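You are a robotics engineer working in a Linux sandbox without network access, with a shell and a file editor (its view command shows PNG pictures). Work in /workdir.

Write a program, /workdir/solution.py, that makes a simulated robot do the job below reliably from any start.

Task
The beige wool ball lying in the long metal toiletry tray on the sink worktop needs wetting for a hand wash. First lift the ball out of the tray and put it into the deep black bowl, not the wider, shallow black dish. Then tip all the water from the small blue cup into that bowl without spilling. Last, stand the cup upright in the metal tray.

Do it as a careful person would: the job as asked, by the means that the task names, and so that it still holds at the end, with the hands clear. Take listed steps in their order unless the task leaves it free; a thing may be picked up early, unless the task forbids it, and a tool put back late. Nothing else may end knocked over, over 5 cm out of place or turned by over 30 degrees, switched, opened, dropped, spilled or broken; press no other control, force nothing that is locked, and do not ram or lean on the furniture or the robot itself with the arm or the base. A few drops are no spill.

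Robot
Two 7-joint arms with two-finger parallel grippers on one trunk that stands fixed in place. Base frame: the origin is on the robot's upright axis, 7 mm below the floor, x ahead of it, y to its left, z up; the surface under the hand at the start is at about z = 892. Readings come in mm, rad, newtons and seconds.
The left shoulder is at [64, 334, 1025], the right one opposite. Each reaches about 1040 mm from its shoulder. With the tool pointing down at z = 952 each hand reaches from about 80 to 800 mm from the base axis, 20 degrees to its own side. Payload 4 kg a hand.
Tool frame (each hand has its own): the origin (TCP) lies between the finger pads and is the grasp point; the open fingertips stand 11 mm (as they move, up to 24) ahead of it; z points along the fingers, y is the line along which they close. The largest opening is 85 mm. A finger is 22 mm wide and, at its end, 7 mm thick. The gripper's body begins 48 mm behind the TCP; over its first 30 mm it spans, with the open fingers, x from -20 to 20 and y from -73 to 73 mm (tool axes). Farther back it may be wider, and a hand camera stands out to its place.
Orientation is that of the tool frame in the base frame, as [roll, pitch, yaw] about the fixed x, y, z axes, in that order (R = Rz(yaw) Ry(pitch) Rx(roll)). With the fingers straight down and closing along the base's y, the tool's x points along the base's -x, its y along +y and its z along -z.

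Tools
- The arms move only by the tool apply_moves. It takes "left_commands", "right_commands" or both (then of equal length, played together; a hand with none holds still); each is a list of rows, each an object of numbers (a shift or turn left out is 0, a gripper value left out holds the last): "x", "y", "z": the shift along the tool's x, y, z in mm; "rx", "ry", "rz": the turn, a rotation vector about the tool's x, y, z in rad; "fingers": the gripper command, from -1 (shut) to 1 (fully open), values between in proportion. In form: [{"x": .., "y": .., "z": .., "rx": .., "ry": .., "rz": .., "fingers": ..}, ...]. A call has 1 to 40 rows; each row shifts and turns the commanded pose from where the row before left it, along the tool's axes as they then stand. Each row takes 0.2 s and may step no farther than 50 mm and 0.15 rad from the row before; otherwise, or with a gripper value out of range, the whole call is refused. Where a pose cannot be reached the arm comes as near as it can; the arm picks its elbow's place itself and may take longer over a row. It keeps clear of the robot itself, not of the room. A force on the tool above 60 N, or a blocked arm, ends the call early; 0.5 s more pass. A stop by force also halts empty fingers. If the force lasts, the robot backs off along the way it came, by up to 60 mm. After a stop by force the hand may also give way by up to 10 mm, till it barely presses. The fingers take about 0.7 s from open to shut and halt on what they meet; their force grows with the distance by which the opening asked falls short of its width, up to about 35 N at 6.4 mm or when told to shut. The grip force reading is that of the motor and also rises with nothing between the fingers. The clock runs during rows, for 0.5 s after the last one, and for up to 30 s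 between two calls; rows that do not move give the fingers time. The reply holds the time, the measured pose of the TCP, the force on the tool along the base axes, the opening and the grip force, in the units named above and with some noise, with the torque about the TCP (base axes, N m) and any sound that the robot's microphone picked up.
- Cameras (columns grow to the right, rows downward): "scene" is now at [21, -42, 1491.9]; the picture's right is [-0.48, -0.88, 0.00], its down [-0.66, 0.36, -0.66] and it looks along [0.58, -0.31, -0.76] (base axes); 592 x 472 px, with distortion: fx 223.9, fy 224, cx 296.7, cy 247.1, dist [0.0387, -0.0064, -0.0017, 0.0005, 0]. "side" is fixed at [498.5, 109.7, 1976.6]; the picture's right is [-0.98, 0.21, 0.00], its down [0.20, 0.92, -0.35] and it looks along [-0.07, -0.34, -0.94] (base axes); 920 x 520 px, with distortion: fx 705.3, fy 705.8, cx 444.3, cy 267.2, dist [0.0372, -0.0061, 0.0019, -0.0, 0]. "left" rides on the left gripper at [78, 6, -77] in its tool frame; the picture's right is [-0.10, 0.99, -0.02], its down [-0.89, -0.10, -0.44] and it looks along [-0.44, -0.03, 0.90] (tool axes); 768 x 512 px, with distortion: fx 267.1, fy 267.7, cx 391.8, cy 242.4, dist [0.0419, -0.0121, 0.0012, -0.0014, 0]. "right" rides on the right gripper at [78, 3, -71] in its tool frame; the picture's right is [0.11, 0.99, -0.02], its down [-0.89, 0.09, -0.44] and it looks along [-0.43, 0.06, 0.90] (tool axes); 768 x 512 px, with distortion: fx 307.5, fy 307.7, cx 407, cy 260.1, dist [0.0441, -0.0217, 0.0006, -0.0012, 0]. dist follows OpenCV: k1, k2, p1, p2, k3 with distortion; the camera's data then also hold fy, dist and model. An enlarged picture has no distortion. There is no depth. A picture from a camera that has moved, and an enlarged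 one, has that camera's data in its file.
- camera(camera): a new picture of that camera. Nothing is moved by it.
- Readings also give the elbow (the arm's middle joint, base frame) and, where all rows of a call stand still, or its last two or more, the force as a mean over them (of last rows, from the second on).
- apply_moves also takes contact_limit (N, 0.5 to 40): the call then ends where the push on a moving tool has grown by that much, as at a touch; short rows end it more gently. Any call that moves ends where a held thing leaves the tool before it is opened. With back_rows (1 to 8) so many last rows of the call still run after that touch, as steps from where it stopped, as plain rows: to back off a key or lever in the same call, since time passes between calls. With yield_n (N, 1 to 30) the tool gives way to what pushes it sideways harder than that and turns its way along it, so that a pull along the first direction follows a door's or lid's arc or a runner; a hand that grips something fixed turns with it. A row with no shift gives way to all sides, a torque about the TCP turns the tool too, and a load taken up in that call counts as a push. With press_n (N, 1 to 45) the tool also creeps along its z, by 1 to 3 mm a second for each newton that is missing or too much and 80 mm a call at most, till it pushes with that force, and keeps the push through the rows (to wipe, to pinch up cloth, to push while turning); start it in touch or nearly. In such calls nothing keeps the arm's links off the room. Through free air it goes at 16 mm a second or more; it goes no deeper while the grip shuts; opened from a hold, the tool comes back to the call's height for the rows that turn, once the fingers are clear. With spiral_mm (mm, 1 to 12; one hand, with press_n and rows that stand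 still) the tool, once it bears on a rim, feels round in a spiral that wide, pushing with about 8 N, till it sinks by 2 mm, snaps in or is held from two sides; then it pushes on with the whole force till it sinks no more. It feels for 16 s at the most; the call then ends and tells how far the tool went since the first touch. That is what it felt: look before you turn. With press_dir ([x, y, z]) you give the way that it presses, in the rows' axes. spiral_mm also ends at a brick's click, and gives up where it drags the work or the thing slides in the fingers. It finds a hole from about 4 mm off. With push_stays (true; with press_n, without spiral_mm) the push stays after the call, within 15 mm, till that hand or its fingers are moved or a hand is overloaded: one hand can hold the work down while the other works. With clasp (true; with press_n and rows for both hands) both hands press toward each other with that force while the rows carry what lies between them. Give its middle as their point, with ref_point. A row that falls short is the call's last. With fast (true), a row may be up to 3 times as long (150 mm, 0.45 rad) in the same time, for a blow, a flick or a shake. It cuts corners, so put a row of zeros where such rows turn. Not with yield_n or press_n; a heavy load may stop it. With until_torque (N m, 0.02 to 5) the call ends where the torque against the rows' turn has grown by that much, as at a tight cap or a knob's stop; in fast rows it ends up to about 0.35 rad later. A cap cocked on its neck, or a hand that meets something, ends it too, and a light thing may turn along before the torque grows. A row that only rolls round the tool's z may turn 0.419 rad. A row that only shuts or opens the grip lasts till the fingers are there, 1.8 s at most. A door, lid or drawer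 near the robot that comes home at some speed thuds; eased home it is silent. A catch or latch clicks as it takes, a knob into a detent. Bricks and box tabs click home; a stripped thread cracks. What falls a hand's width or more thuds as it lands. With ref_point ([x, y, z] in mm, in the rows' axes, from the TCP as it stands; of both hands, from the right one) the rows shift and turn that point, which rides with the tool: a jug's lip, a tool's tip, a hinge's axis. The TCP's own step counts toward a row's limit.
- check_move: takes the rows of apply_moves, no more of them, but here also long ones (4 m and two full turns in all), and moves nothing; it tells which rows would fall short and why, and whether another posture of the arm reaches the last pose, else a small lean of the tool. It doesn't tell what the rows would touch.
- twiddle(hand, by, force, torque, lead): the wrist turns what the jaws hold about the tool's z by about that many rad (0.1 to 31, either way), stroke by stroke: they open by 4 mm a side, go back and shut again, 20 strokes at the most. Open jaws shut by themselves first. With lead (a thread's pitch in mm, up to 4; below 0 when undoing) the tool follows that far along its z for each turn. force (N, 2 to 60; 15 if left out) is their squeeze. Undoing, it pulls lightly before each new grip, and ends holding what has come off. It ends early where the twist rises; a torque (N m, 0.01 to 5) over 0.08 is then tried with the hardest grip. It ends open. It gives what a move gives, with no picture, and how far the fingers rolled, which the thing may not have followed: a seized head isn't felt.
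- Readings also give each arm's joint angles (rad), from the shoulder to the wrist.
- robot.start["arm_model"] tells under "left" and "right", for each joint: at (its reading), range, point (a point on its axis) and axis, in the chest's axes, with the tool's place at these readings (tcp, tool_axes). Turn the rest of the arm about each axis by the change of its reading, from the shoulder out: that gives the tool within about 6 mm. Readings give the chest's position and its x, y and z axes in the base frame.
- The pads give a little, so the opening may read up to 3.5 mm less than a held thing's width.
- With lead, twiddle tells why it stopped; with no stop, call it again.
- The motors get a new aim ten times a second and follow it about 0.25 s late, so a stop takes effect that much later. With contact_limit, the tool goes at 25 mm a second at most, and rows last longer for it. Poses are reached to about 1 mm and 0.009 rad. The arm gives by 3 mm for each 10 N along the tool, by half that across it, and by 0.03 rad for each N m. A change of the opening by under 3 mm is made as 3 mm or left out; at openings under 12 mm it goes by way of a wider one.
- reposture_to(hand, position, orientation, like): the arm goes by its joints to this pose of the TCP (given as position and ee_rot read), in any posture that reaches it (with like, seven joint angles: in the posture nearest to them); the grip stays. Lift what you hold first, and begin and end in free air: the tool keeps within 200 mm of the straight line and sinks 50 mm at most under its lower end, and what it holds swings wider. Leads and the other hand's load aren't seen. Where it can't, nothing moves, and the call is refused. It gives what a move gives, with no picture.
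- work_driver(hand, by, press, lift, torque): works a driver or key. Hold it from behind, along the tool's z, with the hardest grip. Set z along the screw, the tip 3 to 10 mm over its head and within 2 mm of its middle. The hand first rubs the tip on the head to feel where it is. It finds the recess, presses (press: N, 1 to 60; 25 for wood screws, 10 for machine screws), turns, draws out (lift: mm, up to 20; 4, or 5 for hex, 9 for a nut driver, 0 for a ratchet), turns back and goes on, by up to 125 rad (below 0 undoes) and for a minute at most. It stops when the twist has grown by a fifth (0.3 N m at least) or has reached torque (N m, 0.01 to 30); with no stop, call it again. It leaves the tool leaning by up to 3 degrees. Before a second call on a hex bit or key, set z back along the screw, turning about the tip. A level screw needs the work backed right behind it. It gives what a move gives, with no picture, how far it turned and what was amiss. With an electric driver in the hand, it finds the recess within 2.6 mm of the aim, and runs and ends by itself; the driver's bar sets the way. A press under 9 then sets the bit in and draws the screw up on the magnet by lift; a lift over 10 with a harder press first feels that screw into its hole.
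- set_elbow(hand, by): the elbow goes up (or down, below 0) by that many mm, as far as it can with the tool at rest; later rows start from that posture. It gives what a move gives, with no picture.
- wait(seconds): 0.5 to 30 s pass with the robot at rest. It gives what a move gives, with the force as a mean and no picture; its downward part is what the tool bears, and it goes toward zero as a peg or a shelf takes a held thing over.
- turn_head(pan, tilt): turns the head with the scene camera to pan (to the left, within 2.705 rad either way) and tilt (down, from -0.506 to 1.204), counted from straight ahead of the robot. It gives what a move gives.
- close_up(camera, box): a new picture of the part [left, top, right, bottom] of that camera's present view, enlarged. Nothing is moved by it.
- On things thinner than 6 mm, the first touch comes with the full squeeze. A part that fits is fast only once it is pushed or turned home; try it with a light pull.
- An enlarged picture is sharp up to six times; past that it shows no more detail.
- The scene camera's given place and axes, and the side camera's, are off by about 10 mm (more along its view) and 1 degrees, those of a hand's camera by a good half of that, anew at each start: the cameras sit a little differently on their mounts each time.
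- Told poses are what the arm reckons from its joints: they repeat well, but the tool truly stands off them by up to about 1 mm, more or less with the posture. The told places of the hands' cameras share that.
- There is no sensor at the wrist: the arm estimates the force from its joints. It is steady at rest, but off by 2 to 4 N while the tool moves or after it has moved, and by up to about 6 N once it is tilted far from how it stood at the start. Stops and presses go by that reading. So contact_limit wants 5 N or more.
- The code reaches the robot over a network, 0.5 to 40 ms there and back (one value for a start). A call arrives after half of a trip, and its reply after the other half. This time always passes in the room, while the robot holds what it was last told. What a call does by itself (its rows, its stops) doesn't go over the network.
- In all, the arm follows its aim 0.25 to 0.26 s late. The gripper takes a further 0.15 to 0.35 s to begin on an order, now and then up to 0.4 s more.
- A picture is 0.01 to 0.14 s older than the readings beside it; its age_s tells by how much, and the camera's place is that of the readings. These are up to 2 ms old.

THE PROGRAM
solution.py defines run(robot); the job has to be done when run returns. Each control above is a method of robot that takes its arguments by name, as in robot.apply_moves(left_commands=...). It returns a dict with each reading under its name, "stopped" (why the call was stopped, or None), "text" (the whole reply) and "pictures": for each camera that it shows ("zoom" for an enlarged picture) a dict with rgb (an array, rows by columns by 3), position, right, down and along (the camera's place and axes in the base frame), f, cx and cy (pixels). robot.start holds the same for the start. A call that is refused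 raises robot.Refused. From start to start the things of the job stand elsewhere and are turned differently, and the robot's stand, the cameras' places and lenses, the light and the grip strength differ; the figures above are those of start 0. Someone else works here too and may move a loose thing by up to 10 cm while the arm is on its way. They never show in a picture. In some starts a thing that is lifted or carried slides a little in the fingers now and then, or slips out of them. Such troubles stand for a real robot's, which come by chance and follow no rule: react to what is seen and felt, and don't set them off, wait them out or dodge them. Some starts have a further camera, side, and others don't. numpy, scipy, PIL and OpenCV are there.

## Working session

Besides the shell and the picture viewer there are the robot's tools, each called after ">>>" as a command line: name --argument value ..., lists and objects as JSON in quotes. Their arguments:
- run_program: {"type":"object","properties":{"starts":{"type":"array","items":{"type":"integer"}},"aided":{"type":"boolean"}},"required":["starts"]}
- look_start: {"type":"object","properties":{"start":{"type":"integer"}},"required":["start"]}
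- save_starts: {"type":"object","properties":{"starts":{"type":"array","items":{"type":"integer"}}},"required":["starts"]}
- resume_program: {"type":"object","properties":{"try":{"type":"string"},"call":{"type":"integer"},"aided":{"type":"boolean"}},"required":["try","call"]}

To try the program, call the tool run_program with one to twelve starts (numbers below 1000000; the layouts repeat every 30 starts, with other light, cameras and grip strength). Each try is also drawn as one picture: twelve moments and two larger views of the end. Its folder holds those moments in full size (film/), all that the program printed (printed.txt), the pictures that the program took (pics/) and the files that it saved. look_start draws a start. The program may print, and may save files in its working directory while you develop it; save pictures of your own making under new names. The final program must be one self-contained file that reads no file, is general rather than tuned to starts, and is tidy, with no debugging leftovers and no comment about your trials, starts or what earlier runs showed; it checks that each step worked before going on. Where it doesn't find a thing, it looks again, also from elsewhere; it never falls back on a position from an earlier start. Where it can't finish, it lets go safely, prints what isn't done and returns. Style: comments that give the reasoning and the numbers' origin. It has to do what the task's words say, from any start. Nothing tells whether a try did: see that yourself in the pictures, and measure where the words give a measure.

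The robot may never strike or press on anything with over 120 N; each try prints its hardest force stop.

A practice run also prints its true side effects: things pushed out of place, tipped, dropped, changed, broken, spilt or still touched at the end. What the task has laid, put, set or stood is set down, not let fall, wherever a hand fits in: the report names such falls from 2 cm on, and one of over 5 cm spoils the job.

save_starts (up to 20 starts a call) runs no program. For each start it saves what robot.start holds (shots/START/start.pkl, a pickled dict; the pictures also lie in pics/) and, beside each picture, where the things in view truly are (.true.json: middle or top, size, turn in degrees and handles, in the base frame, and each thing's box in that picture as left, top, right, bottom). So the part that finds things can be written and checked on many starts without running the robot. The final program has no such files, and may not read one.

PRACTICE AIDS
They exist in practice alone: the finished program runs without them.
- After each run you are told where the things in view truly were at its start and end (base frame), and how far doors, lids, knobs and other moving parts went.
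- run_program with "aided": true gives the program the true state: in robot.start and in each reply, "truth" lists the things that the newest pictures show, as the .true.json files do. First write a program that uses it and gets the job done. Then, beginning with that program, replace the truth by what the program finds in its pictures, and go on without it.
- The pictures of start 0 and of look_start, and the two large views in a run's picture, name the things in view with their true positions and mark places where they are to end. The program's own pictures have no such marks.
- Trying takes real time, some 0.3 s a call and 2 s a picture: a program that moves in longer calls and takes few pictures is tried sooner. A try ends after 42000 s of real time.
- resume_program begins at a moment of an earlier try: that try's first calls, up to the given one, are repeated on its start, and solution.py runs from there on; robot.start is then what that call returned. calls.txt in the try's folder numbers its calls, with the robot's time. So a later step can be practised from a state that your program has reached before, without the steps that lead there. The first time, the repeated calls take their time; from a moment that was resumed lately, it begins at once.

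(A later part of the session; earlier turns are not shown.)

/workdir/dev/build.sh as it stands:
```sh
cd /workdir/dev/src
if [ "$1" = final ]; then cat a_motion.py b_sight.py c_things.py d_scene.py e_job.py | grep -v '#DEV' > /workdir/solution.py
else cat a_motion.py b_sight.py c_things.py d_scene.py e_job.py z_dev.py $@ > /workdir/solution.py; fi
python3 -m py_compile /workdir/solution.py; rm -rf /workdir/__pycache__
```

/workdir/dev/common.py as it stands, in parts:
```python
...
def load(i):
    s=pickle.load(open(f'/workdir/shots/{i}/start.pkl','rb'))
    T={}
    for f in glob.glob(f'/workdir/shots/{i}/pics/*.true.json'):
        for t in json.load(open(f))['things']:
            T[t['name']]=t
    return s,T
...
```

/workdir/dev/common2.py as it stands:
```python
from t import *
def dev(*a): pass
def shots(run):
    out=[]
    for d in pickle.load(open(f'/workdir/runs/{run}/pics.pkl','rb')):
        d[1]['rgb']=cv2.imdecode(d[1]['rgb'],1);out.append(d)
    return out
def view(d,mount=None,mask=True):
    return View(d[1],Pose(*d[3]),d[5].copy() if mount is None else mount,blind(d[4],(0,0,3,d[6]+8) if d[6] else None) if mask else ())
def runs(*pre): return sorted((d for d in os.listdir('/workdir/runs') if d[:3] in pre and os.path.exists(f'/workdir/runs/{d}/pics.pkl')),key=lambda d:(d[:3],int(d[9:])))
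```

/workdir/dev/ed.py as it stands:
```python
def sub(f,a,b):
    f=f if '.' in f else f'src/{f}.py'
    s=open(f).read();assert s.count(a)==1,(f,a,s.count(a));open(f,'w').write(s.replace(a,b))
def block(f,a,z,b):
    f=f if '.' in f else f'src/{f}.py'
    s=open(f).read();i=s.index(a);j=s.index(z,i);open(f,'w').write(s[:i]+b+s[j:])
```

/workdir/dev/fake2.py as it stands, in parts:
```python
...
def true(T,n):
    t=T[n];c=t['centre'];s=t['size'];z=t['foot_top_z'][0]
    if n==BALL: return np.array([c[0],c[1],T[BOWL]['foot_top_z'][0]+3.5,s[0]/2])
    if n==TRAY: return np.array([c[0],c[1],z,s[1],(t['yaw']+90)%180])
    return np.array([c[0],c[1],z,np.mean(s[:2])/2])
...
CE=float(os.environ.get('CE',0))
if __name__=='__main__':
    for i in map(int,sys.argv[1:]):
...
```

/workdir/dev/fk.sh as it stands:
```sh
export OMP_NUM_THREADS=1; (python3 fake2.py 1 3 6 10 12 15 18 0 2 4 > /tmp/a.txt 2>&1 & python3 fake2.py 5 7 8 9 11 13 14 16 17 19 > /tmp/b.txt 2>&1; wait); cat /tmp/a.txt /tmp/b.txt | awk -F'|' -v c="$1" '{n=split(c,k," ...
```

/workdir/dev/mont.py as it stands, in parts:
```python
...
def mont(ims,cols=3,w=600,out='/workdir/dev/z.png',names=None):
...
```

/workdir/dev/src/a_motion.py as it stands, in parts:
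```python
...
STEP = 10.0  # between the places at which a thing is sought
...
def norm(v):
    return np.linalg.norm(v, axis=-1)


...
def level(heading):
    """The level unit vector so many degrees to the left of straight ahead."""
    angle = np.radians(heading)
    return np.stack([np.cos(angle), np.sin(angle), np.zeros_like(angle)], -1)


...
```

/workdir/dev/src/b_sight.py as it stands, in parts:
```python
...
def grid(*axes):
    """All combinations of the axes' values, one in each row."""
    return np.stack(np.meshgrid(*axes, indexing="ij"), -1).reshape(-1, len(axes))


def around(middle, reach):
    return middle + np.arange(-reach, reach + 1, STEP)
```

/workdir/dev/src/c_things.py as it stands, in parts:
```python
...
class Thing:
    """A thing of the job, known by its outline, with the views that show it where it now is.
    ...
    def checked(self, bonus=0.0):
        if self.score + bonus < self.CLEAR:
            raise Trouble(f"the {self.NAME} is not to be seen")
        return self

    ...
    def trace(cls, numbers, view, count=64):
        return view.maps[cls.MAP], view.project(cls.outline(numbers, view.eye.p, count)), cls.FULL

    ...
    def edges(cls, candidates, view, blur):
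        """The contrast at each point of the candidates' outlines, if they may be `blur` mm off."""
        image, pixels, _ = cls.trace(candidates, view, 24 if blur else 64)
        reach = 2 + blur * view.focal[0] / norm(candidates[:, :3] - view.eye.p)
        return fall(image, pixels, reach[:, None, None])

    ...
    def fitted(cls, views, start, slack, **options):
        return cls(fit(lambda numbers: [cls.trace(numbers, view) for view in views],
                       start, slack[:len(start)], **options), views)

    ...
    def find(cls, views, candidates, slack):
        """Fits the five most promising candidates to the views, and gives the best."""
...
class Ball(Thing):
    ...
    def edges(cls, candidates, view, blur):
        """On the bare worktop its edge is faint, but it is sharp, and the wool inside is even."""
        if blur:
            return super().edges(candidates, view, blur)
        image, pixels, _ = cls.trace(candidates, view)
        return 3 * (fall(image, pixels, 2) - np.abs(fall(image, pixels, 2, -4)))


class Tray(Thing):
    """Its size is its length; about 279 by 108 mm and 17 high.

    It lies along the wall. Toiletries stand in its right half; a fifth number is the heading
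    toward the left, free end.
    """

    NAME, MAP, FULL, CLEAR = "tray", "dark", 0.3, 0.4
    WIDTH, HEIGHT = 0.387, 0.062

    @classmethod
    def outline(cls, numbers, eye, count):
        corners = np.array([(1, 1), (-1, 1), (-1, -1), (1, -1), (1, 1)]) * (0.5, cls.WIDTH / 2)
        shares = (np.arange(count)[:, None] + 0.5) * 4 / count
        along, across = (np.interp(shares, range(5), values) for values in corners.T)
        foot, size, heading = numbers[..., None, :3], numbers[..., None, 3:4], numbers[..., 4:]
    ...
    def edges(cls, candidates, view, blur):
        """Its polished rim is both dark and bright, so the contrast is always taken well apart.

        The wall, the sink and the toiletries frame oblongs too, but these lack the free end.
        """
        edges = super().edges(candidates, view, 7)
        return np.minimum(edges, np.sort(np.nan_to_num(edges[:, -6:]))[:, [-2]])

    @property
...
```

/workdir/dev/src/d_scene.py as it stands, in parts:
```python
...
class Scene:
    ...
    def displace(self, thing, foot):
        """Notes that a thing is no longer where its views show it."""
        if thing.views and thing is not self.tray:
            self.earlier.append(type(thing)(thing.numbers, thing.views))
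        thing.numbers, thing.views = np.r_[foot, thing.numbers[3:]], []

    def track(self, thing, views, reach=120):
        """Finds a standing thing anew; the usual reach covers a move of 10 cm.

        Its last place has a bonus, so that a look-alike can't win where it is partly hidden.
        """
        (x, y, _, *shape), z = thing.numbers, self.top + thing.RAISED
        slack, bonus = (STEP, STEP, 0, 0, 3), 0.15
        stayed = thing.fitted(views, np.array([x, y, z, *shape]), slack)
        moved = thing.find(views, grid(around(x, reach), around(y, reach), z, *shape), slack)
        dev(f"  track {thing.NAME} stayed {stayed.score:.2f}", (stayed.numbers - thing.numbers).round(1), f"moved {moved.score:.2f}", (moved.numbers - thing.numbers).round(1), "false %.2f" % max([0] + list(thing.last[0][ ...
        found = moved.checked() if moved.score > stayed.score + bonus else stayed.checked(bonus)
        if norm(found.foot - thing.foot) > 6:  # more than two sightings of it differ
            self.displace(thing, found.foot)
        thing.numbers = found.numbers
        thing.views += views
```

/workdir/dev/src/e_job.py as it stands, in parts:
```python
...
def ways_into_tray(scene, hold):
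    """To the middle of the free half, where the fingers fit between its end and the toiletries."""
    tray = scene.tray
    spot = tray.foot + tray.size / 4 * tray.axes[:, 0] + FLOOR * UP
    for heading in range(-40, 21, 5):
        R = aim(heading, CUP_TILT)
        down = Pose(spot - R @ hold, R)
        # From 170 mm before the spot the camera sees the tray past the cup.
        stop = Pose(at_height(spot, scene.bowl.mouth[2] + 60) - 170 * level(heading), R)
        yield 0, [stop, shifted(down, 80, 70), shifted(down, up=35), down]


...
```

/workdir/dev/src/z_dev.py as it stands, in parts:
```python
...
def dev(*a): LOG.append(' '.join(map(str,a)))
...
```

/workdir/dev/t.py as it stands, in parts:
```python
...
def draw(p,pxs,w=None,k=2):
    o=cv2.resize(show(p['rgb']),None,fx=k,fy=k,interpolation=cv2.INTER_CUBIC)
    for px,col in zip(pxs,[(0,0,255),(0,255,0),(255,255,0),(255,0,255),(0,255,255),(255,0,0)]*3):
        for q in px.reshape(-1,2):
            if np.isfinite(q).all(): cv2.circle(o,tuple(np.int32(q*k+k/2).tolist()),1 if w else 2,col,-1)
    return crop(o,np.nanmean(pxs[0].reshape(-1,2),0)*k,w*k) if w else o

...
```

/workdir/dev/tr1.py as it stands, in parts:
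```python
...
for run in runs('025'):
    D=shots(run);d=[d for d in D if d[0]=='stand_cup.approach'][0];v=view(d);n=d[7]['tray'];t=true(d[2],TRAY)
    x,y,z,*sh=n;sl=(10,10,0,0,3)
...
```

View /workdir/dev/z.png

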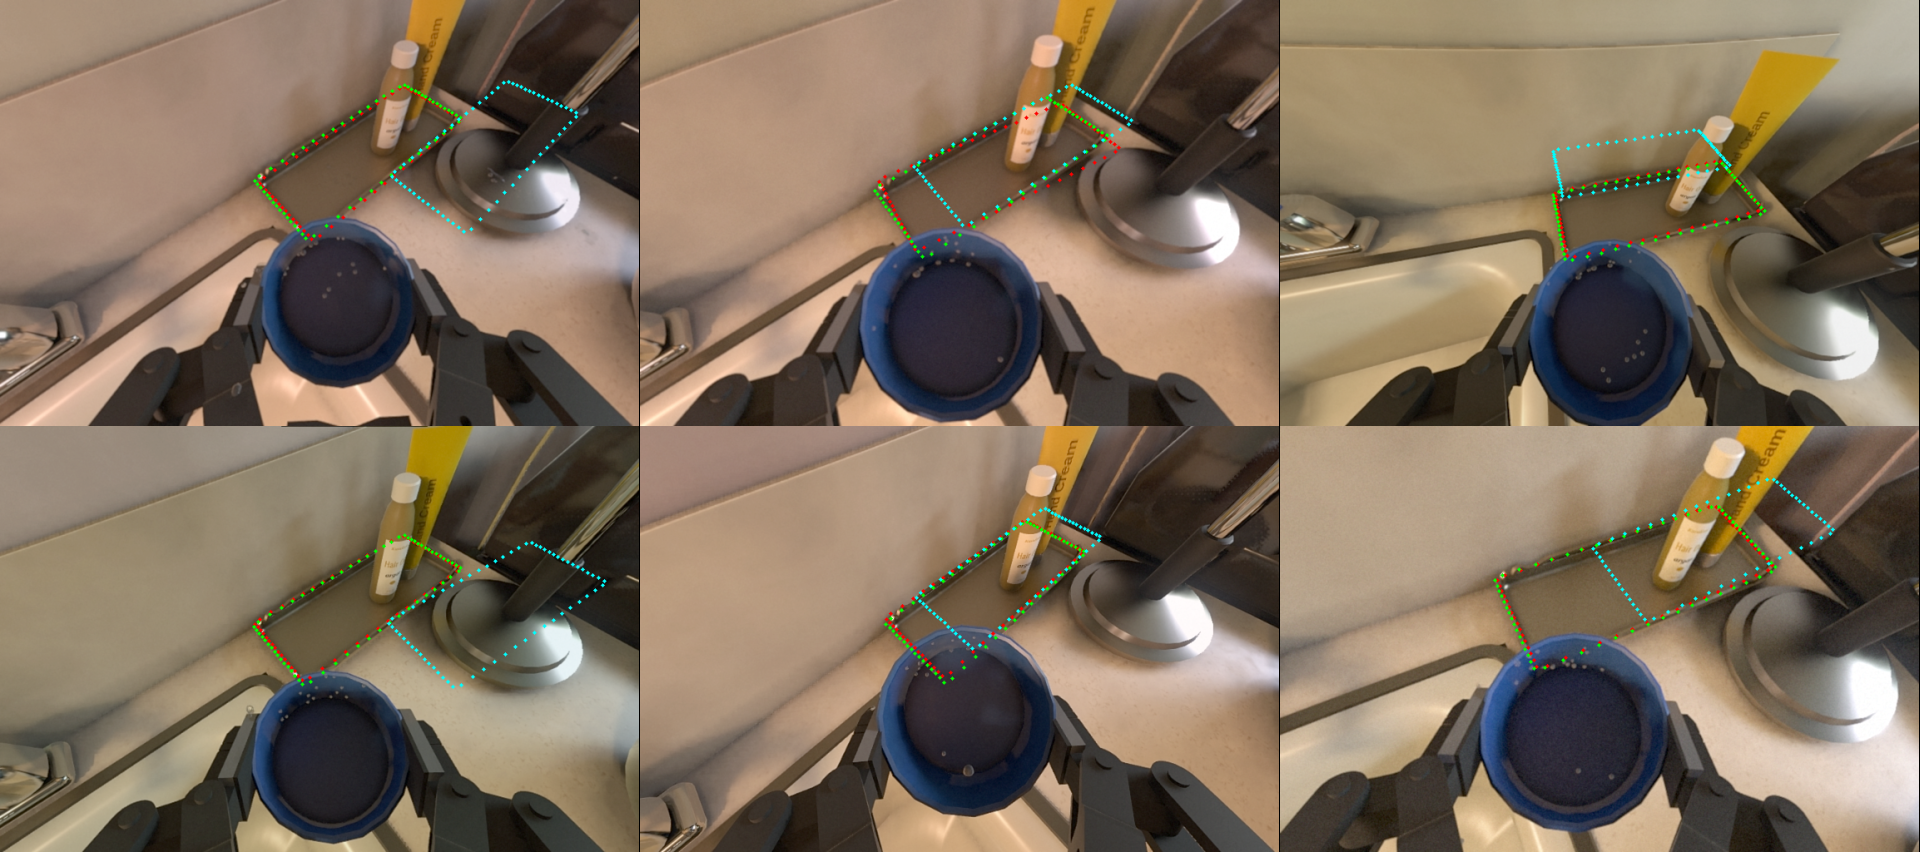

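```bash
cd /workdir/dev && cat > tr2.py <<'E'
from common2 import *
def e0(cls,c,view,blur):
    e=Thing.edges.__func__(cls,c,view,7)
    return np.minimum(e, np.sort(np.nan_to_num(e[:, -6:]))[:, [-2]])
def e1(cls,c,view,blur):
    e=Thing.edges.__func__(cls,c,view,7);k=e.shape[1]//8;z=np.nan_to_num(e)
    return np.minimum(e, np.minimum(np.median(z[:,-k:],1),np.median(z[:,:k],1))[:,None])
def e2(cls,c,view,blur):
    e=Thing.edges.__func__(cls,c,view,7);k=e.shape[1]//8;z=np.nan_to_num(e)
    return np.minimum(e, np.minimum(np.median(z[:,-k:],1),2*np.median(z[:,:k],1))[:,None])
for run in runs('023','024','025'):
    D=shots(run);row=[]
    for d in [D[5]]+[d for d in D if d[0]=='stand_cup.approach']:
        t=true(d[2],TRAY)
        if d is D[5]:
            m=pickle.load(open('cords.pkl','rb'))[run][0] if len(D)==6 else D[6][5]
            v=view(d,m);x,y,_=d[2][BALL]['centre'];L=t[3]-3;G=grid(around(x, 50), around(y - L / 4, 60), t[2], L, range(65, 116, 5));sl=(10,10,0,5,3)
        else:
            v=view(d);x,y,z,*sh=d[7]['tray'];sl=(10,10,0,0,3);G=grid(around(x,120),around(y,120),z,*sh)
        for e in (e0,e1,e2):
            Tray.edges=classmethod(e);b=Tray.find([v],G,sl);s,f=Tray.last;far=norm(f[:,:2]-t[:2])>20
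            F=G[norm(G[:,:2]-t[:2])>40];Tray.find([v],F,sl);s2,f2=Tray.last
            sp=lambda n:n[:2]+n[3]/4*level(n[4])[:2]
            row.append('%.2f/%.2f %3.0f'%(max(s*~far),max(max(s*far),max(s2*(norm(f2[:,:2]-t[:2])>20))),norm(sp(b.numbers)-sp(t))))
        row.append('|')
    print(run[2:].ljust(10),'  '.join(row))
E
python3 tr2.py
```

```text
3_start0   0.87/0.59   6  0.83/0.53   5  0.87/0.68   6  |  0.65/0.52   4  0.00/0.50 159  0.00/0.52 159  |
3_start6   0.74/0.52  12  0.67/0.53   8  0.67/0.53   8  |  0.71/0.55  10  0.00/0.32 129  0.00/0.32 129  |
4_start43  0.76/0.65   1  0.42/0.57  83  0.42/0.65  61  |
4_start44  0.86/0.74   3  0.86/0.64   3  0.86/0.64   3  |
4_start46  0.75/0.57   6  0.73/0.50   6  0.75/0.48   6  |
4_start47  0.79/0.59   5  0.79/0.57   5  0.79/0.57   5  |
4_start49  0.88/0.59   2  0.88/0.59   2  0.88/0.59   2  |
4_start61  0.90/0.62   6  0.82/0.55   5  0.82/0.55   5  |
4_start65  0.84/0.66   6  0.79/0.54   3  0.84/0.54   6  |
4_start70  0.81/0.66   3  0.81/0.58   3  0.81/0.58   3  |
4_start72  0.77/0.55   4  0.77/0.51   4  0.77/0.51   4  |
4_start75  0.76/0.62   2  0.76/0.58   2  0.76/0.58   2  |
4_start78  0.79/0.60   7  0.79/0.60   7  0.78/0.60   8  |
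4_start93  0.71/0.60   5  0.71/0.51   4  0.71/0.51   4  |
5_start1   0.88/0.61   1  0.88/0.52   1  0.88/0.52   1  |  0.67/0.49   5  0.00/0.43 156  0.00/0.49 165  |
5_start3   0.70/0.54   6  0.75/0.50   6  0.75/0.50   6  |  0.69/0.31   5  0.00/0.12 121  0.00/0.03  94  |
5_start6   0.71/0.54   5  0.71/0.52   5  0.71/0.54   5  |  0.68/0.55   6  0.00/0.15 123  0.00/0.15 123  |
5_start10  0.77/0.61   2  0.84/0.61   2  0.77/0.61   2  |  0.60/0.56  14  0.00/0.35 153  0.00/0.50 153  |
5_start12  0.74/0.60   7  0.74/0.59   7  0.74/0.59   7  |  0.53/0.49   7  0.00/0.39 173  0.00/0.39 173  |
5_start18  0.76/0.58   5  0.76/0.53   6  0.76/0.53   5  |  0.68/0.32   3  0.00/0.18 131  0.00/0.15  67  |
```

```bash
cd /workdir/dev && cat > tr3.py <<'E'
from common2 import *
CASES=[]
for run in runs('023','024','025'):
    D=shots(run)
    for d in [D[5]]+[d for d in D if d[0]=='stand_cup.approach']:
        t=true(d[2],TRAY)
        if d is D[5]:
            m=pickle.load(open('cords.pkl','rb'))[run][0] if len(D)==6 else D[6][5]
            v=view(d,m);x,y,_=d[2][BALL]['centre'];L=t[3]-3;G=grid(around(x, 50), around(y - L / 4, 60), t[2], L, range(65, 116, 5));sl=(10,10,0,5,3)
        else:
            v=view(d);x,y,z,*sh=d[7]['tray'];sl=(10,10,0,0,3);G=grid(around(x,120),around(y,120),z,*sh)
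        CASES.append((run,d is D[5],d,v,t,G,sl))
sp=lambda n:n[...,:2]+n[...,3:4]/4*level(n[...,4])[...,:2]
def test(c):
    run,sv,d,v,t,G,sl=c
    b=Tray.find([v],G,sl);s,f=Tray.last
    Tray.find([v],G[norm(sp(G)-sp(t))>30],sl);s2,f2=Tray.last
    far=norm(sp(f)-sp(t))>15;S=np.r_[s,s2];F=np.r_[f,f2];FAR=norm(sp(F)-sp(t))>15
    return max(s*~far),max(S*FAR),norm(sp(b.numbers)-sp(t)),b.numbers,F[np.argmax(S*FAR)]
if __name__=='__main__':
    ims=[]
    for c in CASES:
        if c[1] and c[0][9:] in ('43','44','93','65','75','12'):
            r=test(c);v=c[3];ims.append(draw(c[2][1],[Tray.trace(q,v)[1] for q in (r[3],c[4],r[4])],w=330))
    mont(ims,3,640)
    for sv in (True,False):
        E=np.array([Thing.edges.__func__(Tray,c[4][None],c[3],7)[0] for c in CASES if c[1]==sv])
        for q in (10,50,90): print(np.nanpercentile(E,q,0).round(1))
E
python3 tr3.py
```

```text
[ 0.6  0.4  0.3  0.6  0.1  0.1  0.5  0.2  0.3 -0.  -0.3 -0.2 -0.1 -0.8  0.5  0.4 -0.5  0.4  0.6  0.5  0.5  0.5  0.4  0.1]
[ 1.   0.8  0.4  0.7  0.2  0.3  0.6  0.3  0.4  0.3  0.   0.1  0.  -0.2  0.7  0.6 -0.1  1.   0.7  0.6  0.6  0.6  0.7  0.2]
[1.3 1.  0.5 0.8 0.3 0.4 0.7 0.5 0.4 0.4 0.6 0.1 0.7 0.3 0.9 0.8 0.6 1.2 0.9 0.9 0.8 0.9 0.8 0.8]
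[ nan  0.4  0.3  0.  -1.  -0.   0.4  0.4  0.3 -0.1 -0.7 -0.5 -0.7 -0.8  0.5  0.4  0.2  0.6 -0.8  0.5  0.4  0.4  0.6  nan]
[ nan  0.4  0.3  0.2 -0.9  0.2  0.6  0.7  0.5  0.   0.1  0.  -0.2 -0.1  0.6  0.6  0.5  0.7 -0.5  0.6  0.5  0.5  0.6  nan]
[nan 0.4 0.4 0.6 0.1 0.2 0.7 0.8 0.6 0.4 0.2 0.2 0.  0.6 0.7 0.8 0.8 0.9 0.6 0.7 0.7 0.7 0.6 nan]
numpy/lib/_nanfunctions_impl.py:1617: RuntimeWarning: All-NaN slice encountered
  return fnb._ureduce(a,
```

View /workdir/dev/z.png

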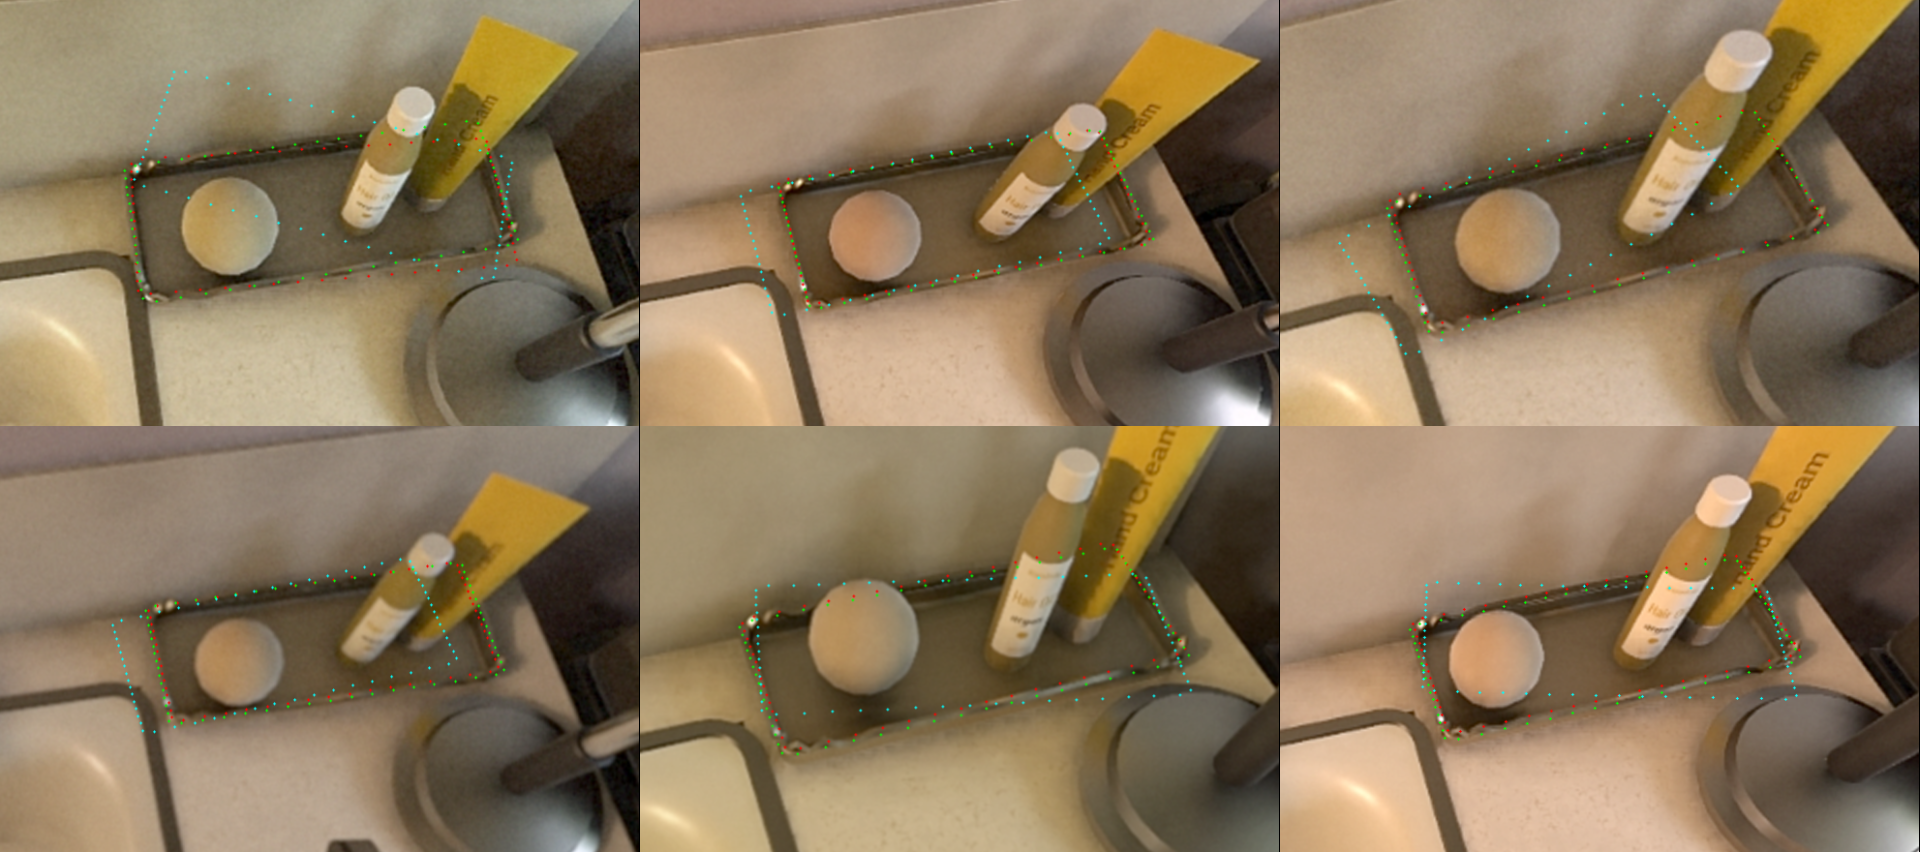

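```bash
cd /workdir/dev && cat > tr4.py <<'E'
from tr3 import *
def mk(k,b):
    def e(cls,c,view,blur):
        e=Thing.edges.__func__(cls,c,view,b)
        return np.minimum(e, np.sort(np.nan_to_num(e[:, -6:]))[:, [-k]])
    return classmethod(e)
for k,b,full in ((2,7,.3),(3,7,.3),(4,7,.3),(3,7,.5),(4,7,.5),(3,5,.5),(4,5,.5),(3,9,.5),(3,7,.65)):
    Tray.edges=mk(k,b);Tray.FULL=full
    r=np.array([test(c)[:3] for c in CASES]);sv=np.array([c[1] for c in CASES])
    print(k,b,full,*['true %.2f false %.2f gap %.2f err %.0f/%.1f |'%(q[:,0].min(),q[:,1].max(),(q[:,0]-q[:,1]).min(),q[:,2].max(),q[:,2].mean()) for q in (r[sv],r[~sv])],r[~sv,:2].T.round(2).tolist())
E
python3 tr4.py
```

```text
2 7 0.3 true 0.70 false 0.71 gap 0.04 err 12/4.7 | true 0.53 false 0.61 gap 0.03 err 14/6.7 | [[0.65, 0.71, 0.67, 0.69, 0.68, 0.6, 0.53, 0.68], [0.52, 0.61, 0.49, 0.31, 0.61, 0.56, 0.49, 0.59]]
3 7 0.3 true 0.65 false 0.71 gap 0.01 err 12/4.8 | true 0.29 false 0.61 gap -0.15 err 166/44.3 | [[0.54, 0.6, 0.65, 0.69, 0.68, 0.53, 0.29, 0.68], [0.52, 0.61, 0.49, 0.23, 0.61, 0.56, 0.44, 0.59]]
4 7 0.3 true 0.70 false 0.71 gap 0.08 err 12/4.7 | true 0.00 false 0.59 gap -0.56 err 167/68.0 | [[0.0, 0.0, 0.62, 0.36, 0.66, 0.49, 0.0, 0.0], [0.51, 0.41, 0.49, 0.2, 0.59, 0.56, 0.36, 0.56]]
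3 7 0.5 true 0.58 false 0.64 gap 0.05 err 10/5.2 | true 0.18 false 0.45 gap -0.16 err 172/84.3 | [[0.32, 0.5, 0.25, 0.48, 0.51, 0.32, 0.18, 0.39], [0.36, 0.41, 0.41, 0.13, 0.45, 0.38, 0.24, 0.32]]
4 7 0.5 true 0.57 false 0.59 gap 0.13 err 10/4.9 | true 0.00 false 0.41 gap -0.41 err 172/88.9 | [[0.0, 0.0, 0.25, 0.22, 0.46, 0.29, 0.0, 0.0], [0.3, 0.41, 0.34, 0.12, 0.39, 0.36, 0.22, 0.29]]
3 5 0.5 true 0.57 false 0.54 gap 0.14 err 11/5.2 | true 0.13 false 0.35 gap -0.20 err 168/45.0 | [[0.3, 0.49, 0.13, 0.37, 0.52, 0.35, 0.2, 0.4], [0.27, 0.29, 0.33, 0.1, 0.35, 0.34, 0.21, 0.28]]
4 5 0.5 true 0.52 false 0.54 gap 0.14 err 9/4.9 | true 0.00 false 0.30 gap -0.24 err 172/66.7 | [[0.0, 0.29, 0.13, 0.42, 0.49, 0.32, 0.0, 0.23], [0.24, 0.23, 0.26, 0.09, 0.29, 0.3, 0.19, 0.21]]
3 9 0.5 true 0.55 false 0.63 gap 0.00 err 7/4.2 | true 0.22 false 0.50 gap -0.11 err 173/88.2 | [[0.39, 0.48, 0.34, 0.46, 0.52, 0.36, 0.22, 0.34], [0.43, 0.48, 0.45, 0.16, 0.5, 0.45, 0.28, 0.35]]
3 7 0.65 true 0.45 false 0.53 gap 0.01 err 12/5.4 | true 0.12 false 0.34 gap -0.17 err 175/84.9 | [[0.24, 0.39, 0.14, 0.14, 0.39, 0.12, 0.13, 0.3], [0.32, 0.33, 0.31, 0.1, 0.34, 0.26, 0.17, 0.24]]
```

```bash
cd /workdir/dev && cat > tr5.py <<'E'
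from common2 import *
C=pickle.load(open('cords.pkl','rb'));CASES=[]
for run in runs('023','024','025'):
    D=shots(run);m=C[run][0] if len(D)==6 else D[6][5];T=D[5][2];t=true(T,TRAY);x,y,_=T[BALL]['centre'];L=t[3]-3
    CASES.append((run,[view(d,m) for d in D[:6]],t,grid(around(x, 50), around(y - L / 4, 60), t[2], L, range(65, 116, 5))))
sp=lambda n:n[...,:2]+n[...,3:4]/4*level(n[...,4])[...,:2];sl=(10,10,0,5,3)
def test(c,n):
    run,V,t,G=c;V=V[-n:]
    b=Tray.find(V,G,sl);s,f=Tray.last
    Tray.find(V,G[norm(sp(G)-sp(t))>30],sl);s2,f2=Tray.last
    far=norm(sp(f)-sp(t))>15;S=np.r_[s,s2];F=np.r_[f,f2];FAR=norm(sp(F)-sp(t))>15
    return max(s*~far),max(S*FAR),norm(sp(b.numbers)-sp(t)),abs(b.numbers-t)[4]
def mk(k,b):
    def e(cls,c,view,blur):
        e=Thing.edges.__func__(cls,c,view,b)
        return np.minimum(e, np.sort(np.nan_to_num(e[:, -6:]))[:, [-k]])
    return classmethod(e)
for n in (1,2,4,6):
  for k,b,full in ((2,7,.3),(4,7,.5),(4,5,.5),(4,5,.4),(3,5,.4)):
    Tray.edges=mk(k,b);Tray.FULL=full
    q=np.array([test(c,n) for c in CASES])
    print(n,k,b,full,'true %.2f false %.2f gap %.2f err %.0f/%.1f ang %.1f/%.1f'%(q[:,0].min(),q[:,1].max(),(q[:,0]-q[:,1]).min(),q[:,2].max(),q[:,2].mean(),q[:,3].max(),q[:,3].mean()))
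E
python3 tr5.py
```

```text
1 2 7 0.3 true 0.70 false 0.71 gap 0.04 err 12/4.7 ang 7.8/1.7
1 4 7 0.5 true 0.57 false 0.59 gap 0.13 err 10/4.9 ang 7.6/1.0
1 4 5 0.5 true 0.52 false 0.54 gap 0.14 err 9/4.9 ang 1.7/0.7
1 4 5 0.4 true 0.66 false 0.61 gap 0.07 err 8/4.9 ang 4.1/0.9
1 3 5 0.4 true 0.66 false 0.66 gap 0.09 err 10/5.0 ang 4.1/0.8
2 2 7 0.3 true 0.71 false 0.72 gap 0.03 err 11/5.8 ang 5.5/1.5
2 4 7 0.5 true 0.51 false 0.51 gap 0.08 err 10/5.6 ang 4.4/1.2
2 4 5 0.5 true 0.51 false 0.49 gap 0.08 err 10/5.6 ang 2.2/0.9
2 4 5 0.4 true 0.62 false 0.63 gap 0.09 err 9/5.8 ang 4.1/1.1
2 3 5 0.4 true 0.66 false 0.63 gap 0.08 err 9/5.7 ang 4.1/1.1
4 2 7 0.3 true 0.54 false 0.68 gap -0.04 err 74/10.3 ang 32.7/3.3
4 4 7 0.5 true 0.42 false 0.59 gap 0.05 err 10/6.3 ang 5.0/1.3
4 4 5 0.5 true 0.41 false 0.51 gap 0.12 err 10/6.5 ang 3.9/0.9
4 4 5 0.4 true 0.48 false 0.57 gap 0.12 err 10/6.4 ang 4.2/0.9
4 3 5 0.4 true 0.51 false 0.61 gap 0.14 err 10/6.4 ang 4.2/1.0
6 2 7 0.3 true 0.60 false 0.72 gap 0.03 err 11/6.3 ang 7.9/1.6
6 4 7 0.5 true 0.46 false 0.54 gap 0.04 err 12/6.1 ang 5.9/1.4
6 4 5 0.5 true 0.47 false 0.50 gap 0.06 err 12/6.3 ang 1.9/0.8
6 4 5 0.4 true 0.54 false 0.58 gap -0.02 err 24/6.8 ang 1.9/0.6
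6 3 5 0.4 true 0.55 false 0.62 gap 0.06 err 12/6.2 ang 2.5/0.8
```

```bash
cd /workdir/dev && python3 - <<'E'
from ed import *
sub('c_things','"tray", "dark", 0.3, 0.4','"tray", "dark", 0.5, 0.35')
sub('c_things','''        edges = super().edges(candidates, view, 7)
        return np.minimum(edges, np.sort(np.nan_to_num(edges[:, -6:]))[:, [-2]])
''','''        edges = super().edges(candidates, view, STEP / 2)
        free_end = np.nan_to_num(np.split(edges, 4, axis=1)[-1])
        return np.minimum(edges, np.median(free_end, 1, keepdims=True))
''')
sub('e_job','From 170 mm before','From 240 mm before');sub('e_job','- 170 * level','- 240 * level')
block('d_scene','        (x, y, _, *shape), z = thing.numbers','        thing.views += views','''        (x, y, _, *shape), z = thing.numbers, self.top + thing.RAISED
        slack, bonus = (STEP, STEP, 0, 0, 3), 0.15
        stayed = thing.fitted(views, np.array([x, y, z, *shape]), slack)
        moved = thing.find(views, grid(around(x, reach), around(y, reach), z, *shape), slack)
        dev(f"  track {thing.NAME} stayed {stayed.score:.2f}", (stayed.numbers - thing.numbers).round(1), f"moved {moved.score:.2f}", (moved.numbers - thing.numbers).round(1), "false %.2f" % max([0] + list(thing.last[0][norm(thing.last[1][:, :2] - stayed.numbers[:2]) > 15])))  #DEV
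        found = moved.checked() if moved.score > stayed.score + bonus else stayed.checked(bonus)
        if norm(found.foot - thing.foot) > 6:  # more than two sightings of it differ
            self.displace(thing, found.foot)
''')
sub('d_scene','''        thing.views += views
''','''        thing.views += views
        thing.numbers = thing.fitted(thing.views, found.numbers, slack).numbers
''')
E
bash fk.sh 5 | tr '\n' ' '; bash build.sh
```

```text
  1 | h -40 n  9/13 b 71 t 35 c142 z 81 p0.31   3 | h -25 n 10/13 b 71 t 35 c103 z 81 p0.38   6 | h -10 n  6/13 b 71 t 29 c 97 z 66 p0.19  10 | h -40 n  8/13 b 70 t 33 c140 z 81 p0.49  12 | h -30 n  9/13 b 71 t 36 c118 z 81 p0.18  15 | h -35 n  8/13 b 69 t 33 c124 z 81 p0.54  18 | h -30 n  9/13 b 69 t 37 c111 z 66 p0.44   0 | h -40 n  8/13 b 45 t 35 c145 z 81 p0.52   2 | h -20 n  7/13 b 43 t 30 c114 z 81 p0.39   4 | h -40 n  8/13 b 49 t 35 c145 z 81 p0.50   5 | h -30 n  9/13 b 47 t 33 c146 z 81 p0.36   7 | h -25 n  9/13 b 51 t 32 c155 z 81 p0.43   8 | h -15 n  8/13 b 43 t 32 c108 z 75 p0.57   9 | h -25 n  8/13 b 43 t 29 c 81 z 69 p0.40  11 | h -35 n  8/13 b 49 t 32 c168 z 81 p0.51  13 | h -25 n 10/13 b 54 t 33 c134 z 81 p0.44  14 | h -30 n  9/13 b 51 t 33 c151 z 81 p0.24  16 | h -30 n  9/13 b 43 t 36 c148 z 81 p0.43  17 | h -35 n  9/13 b 46 t 35 c136 z 81 p0.29  19 | h -30 n 10/13 b 58 t 33 c171 z 81 p0.58 
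```

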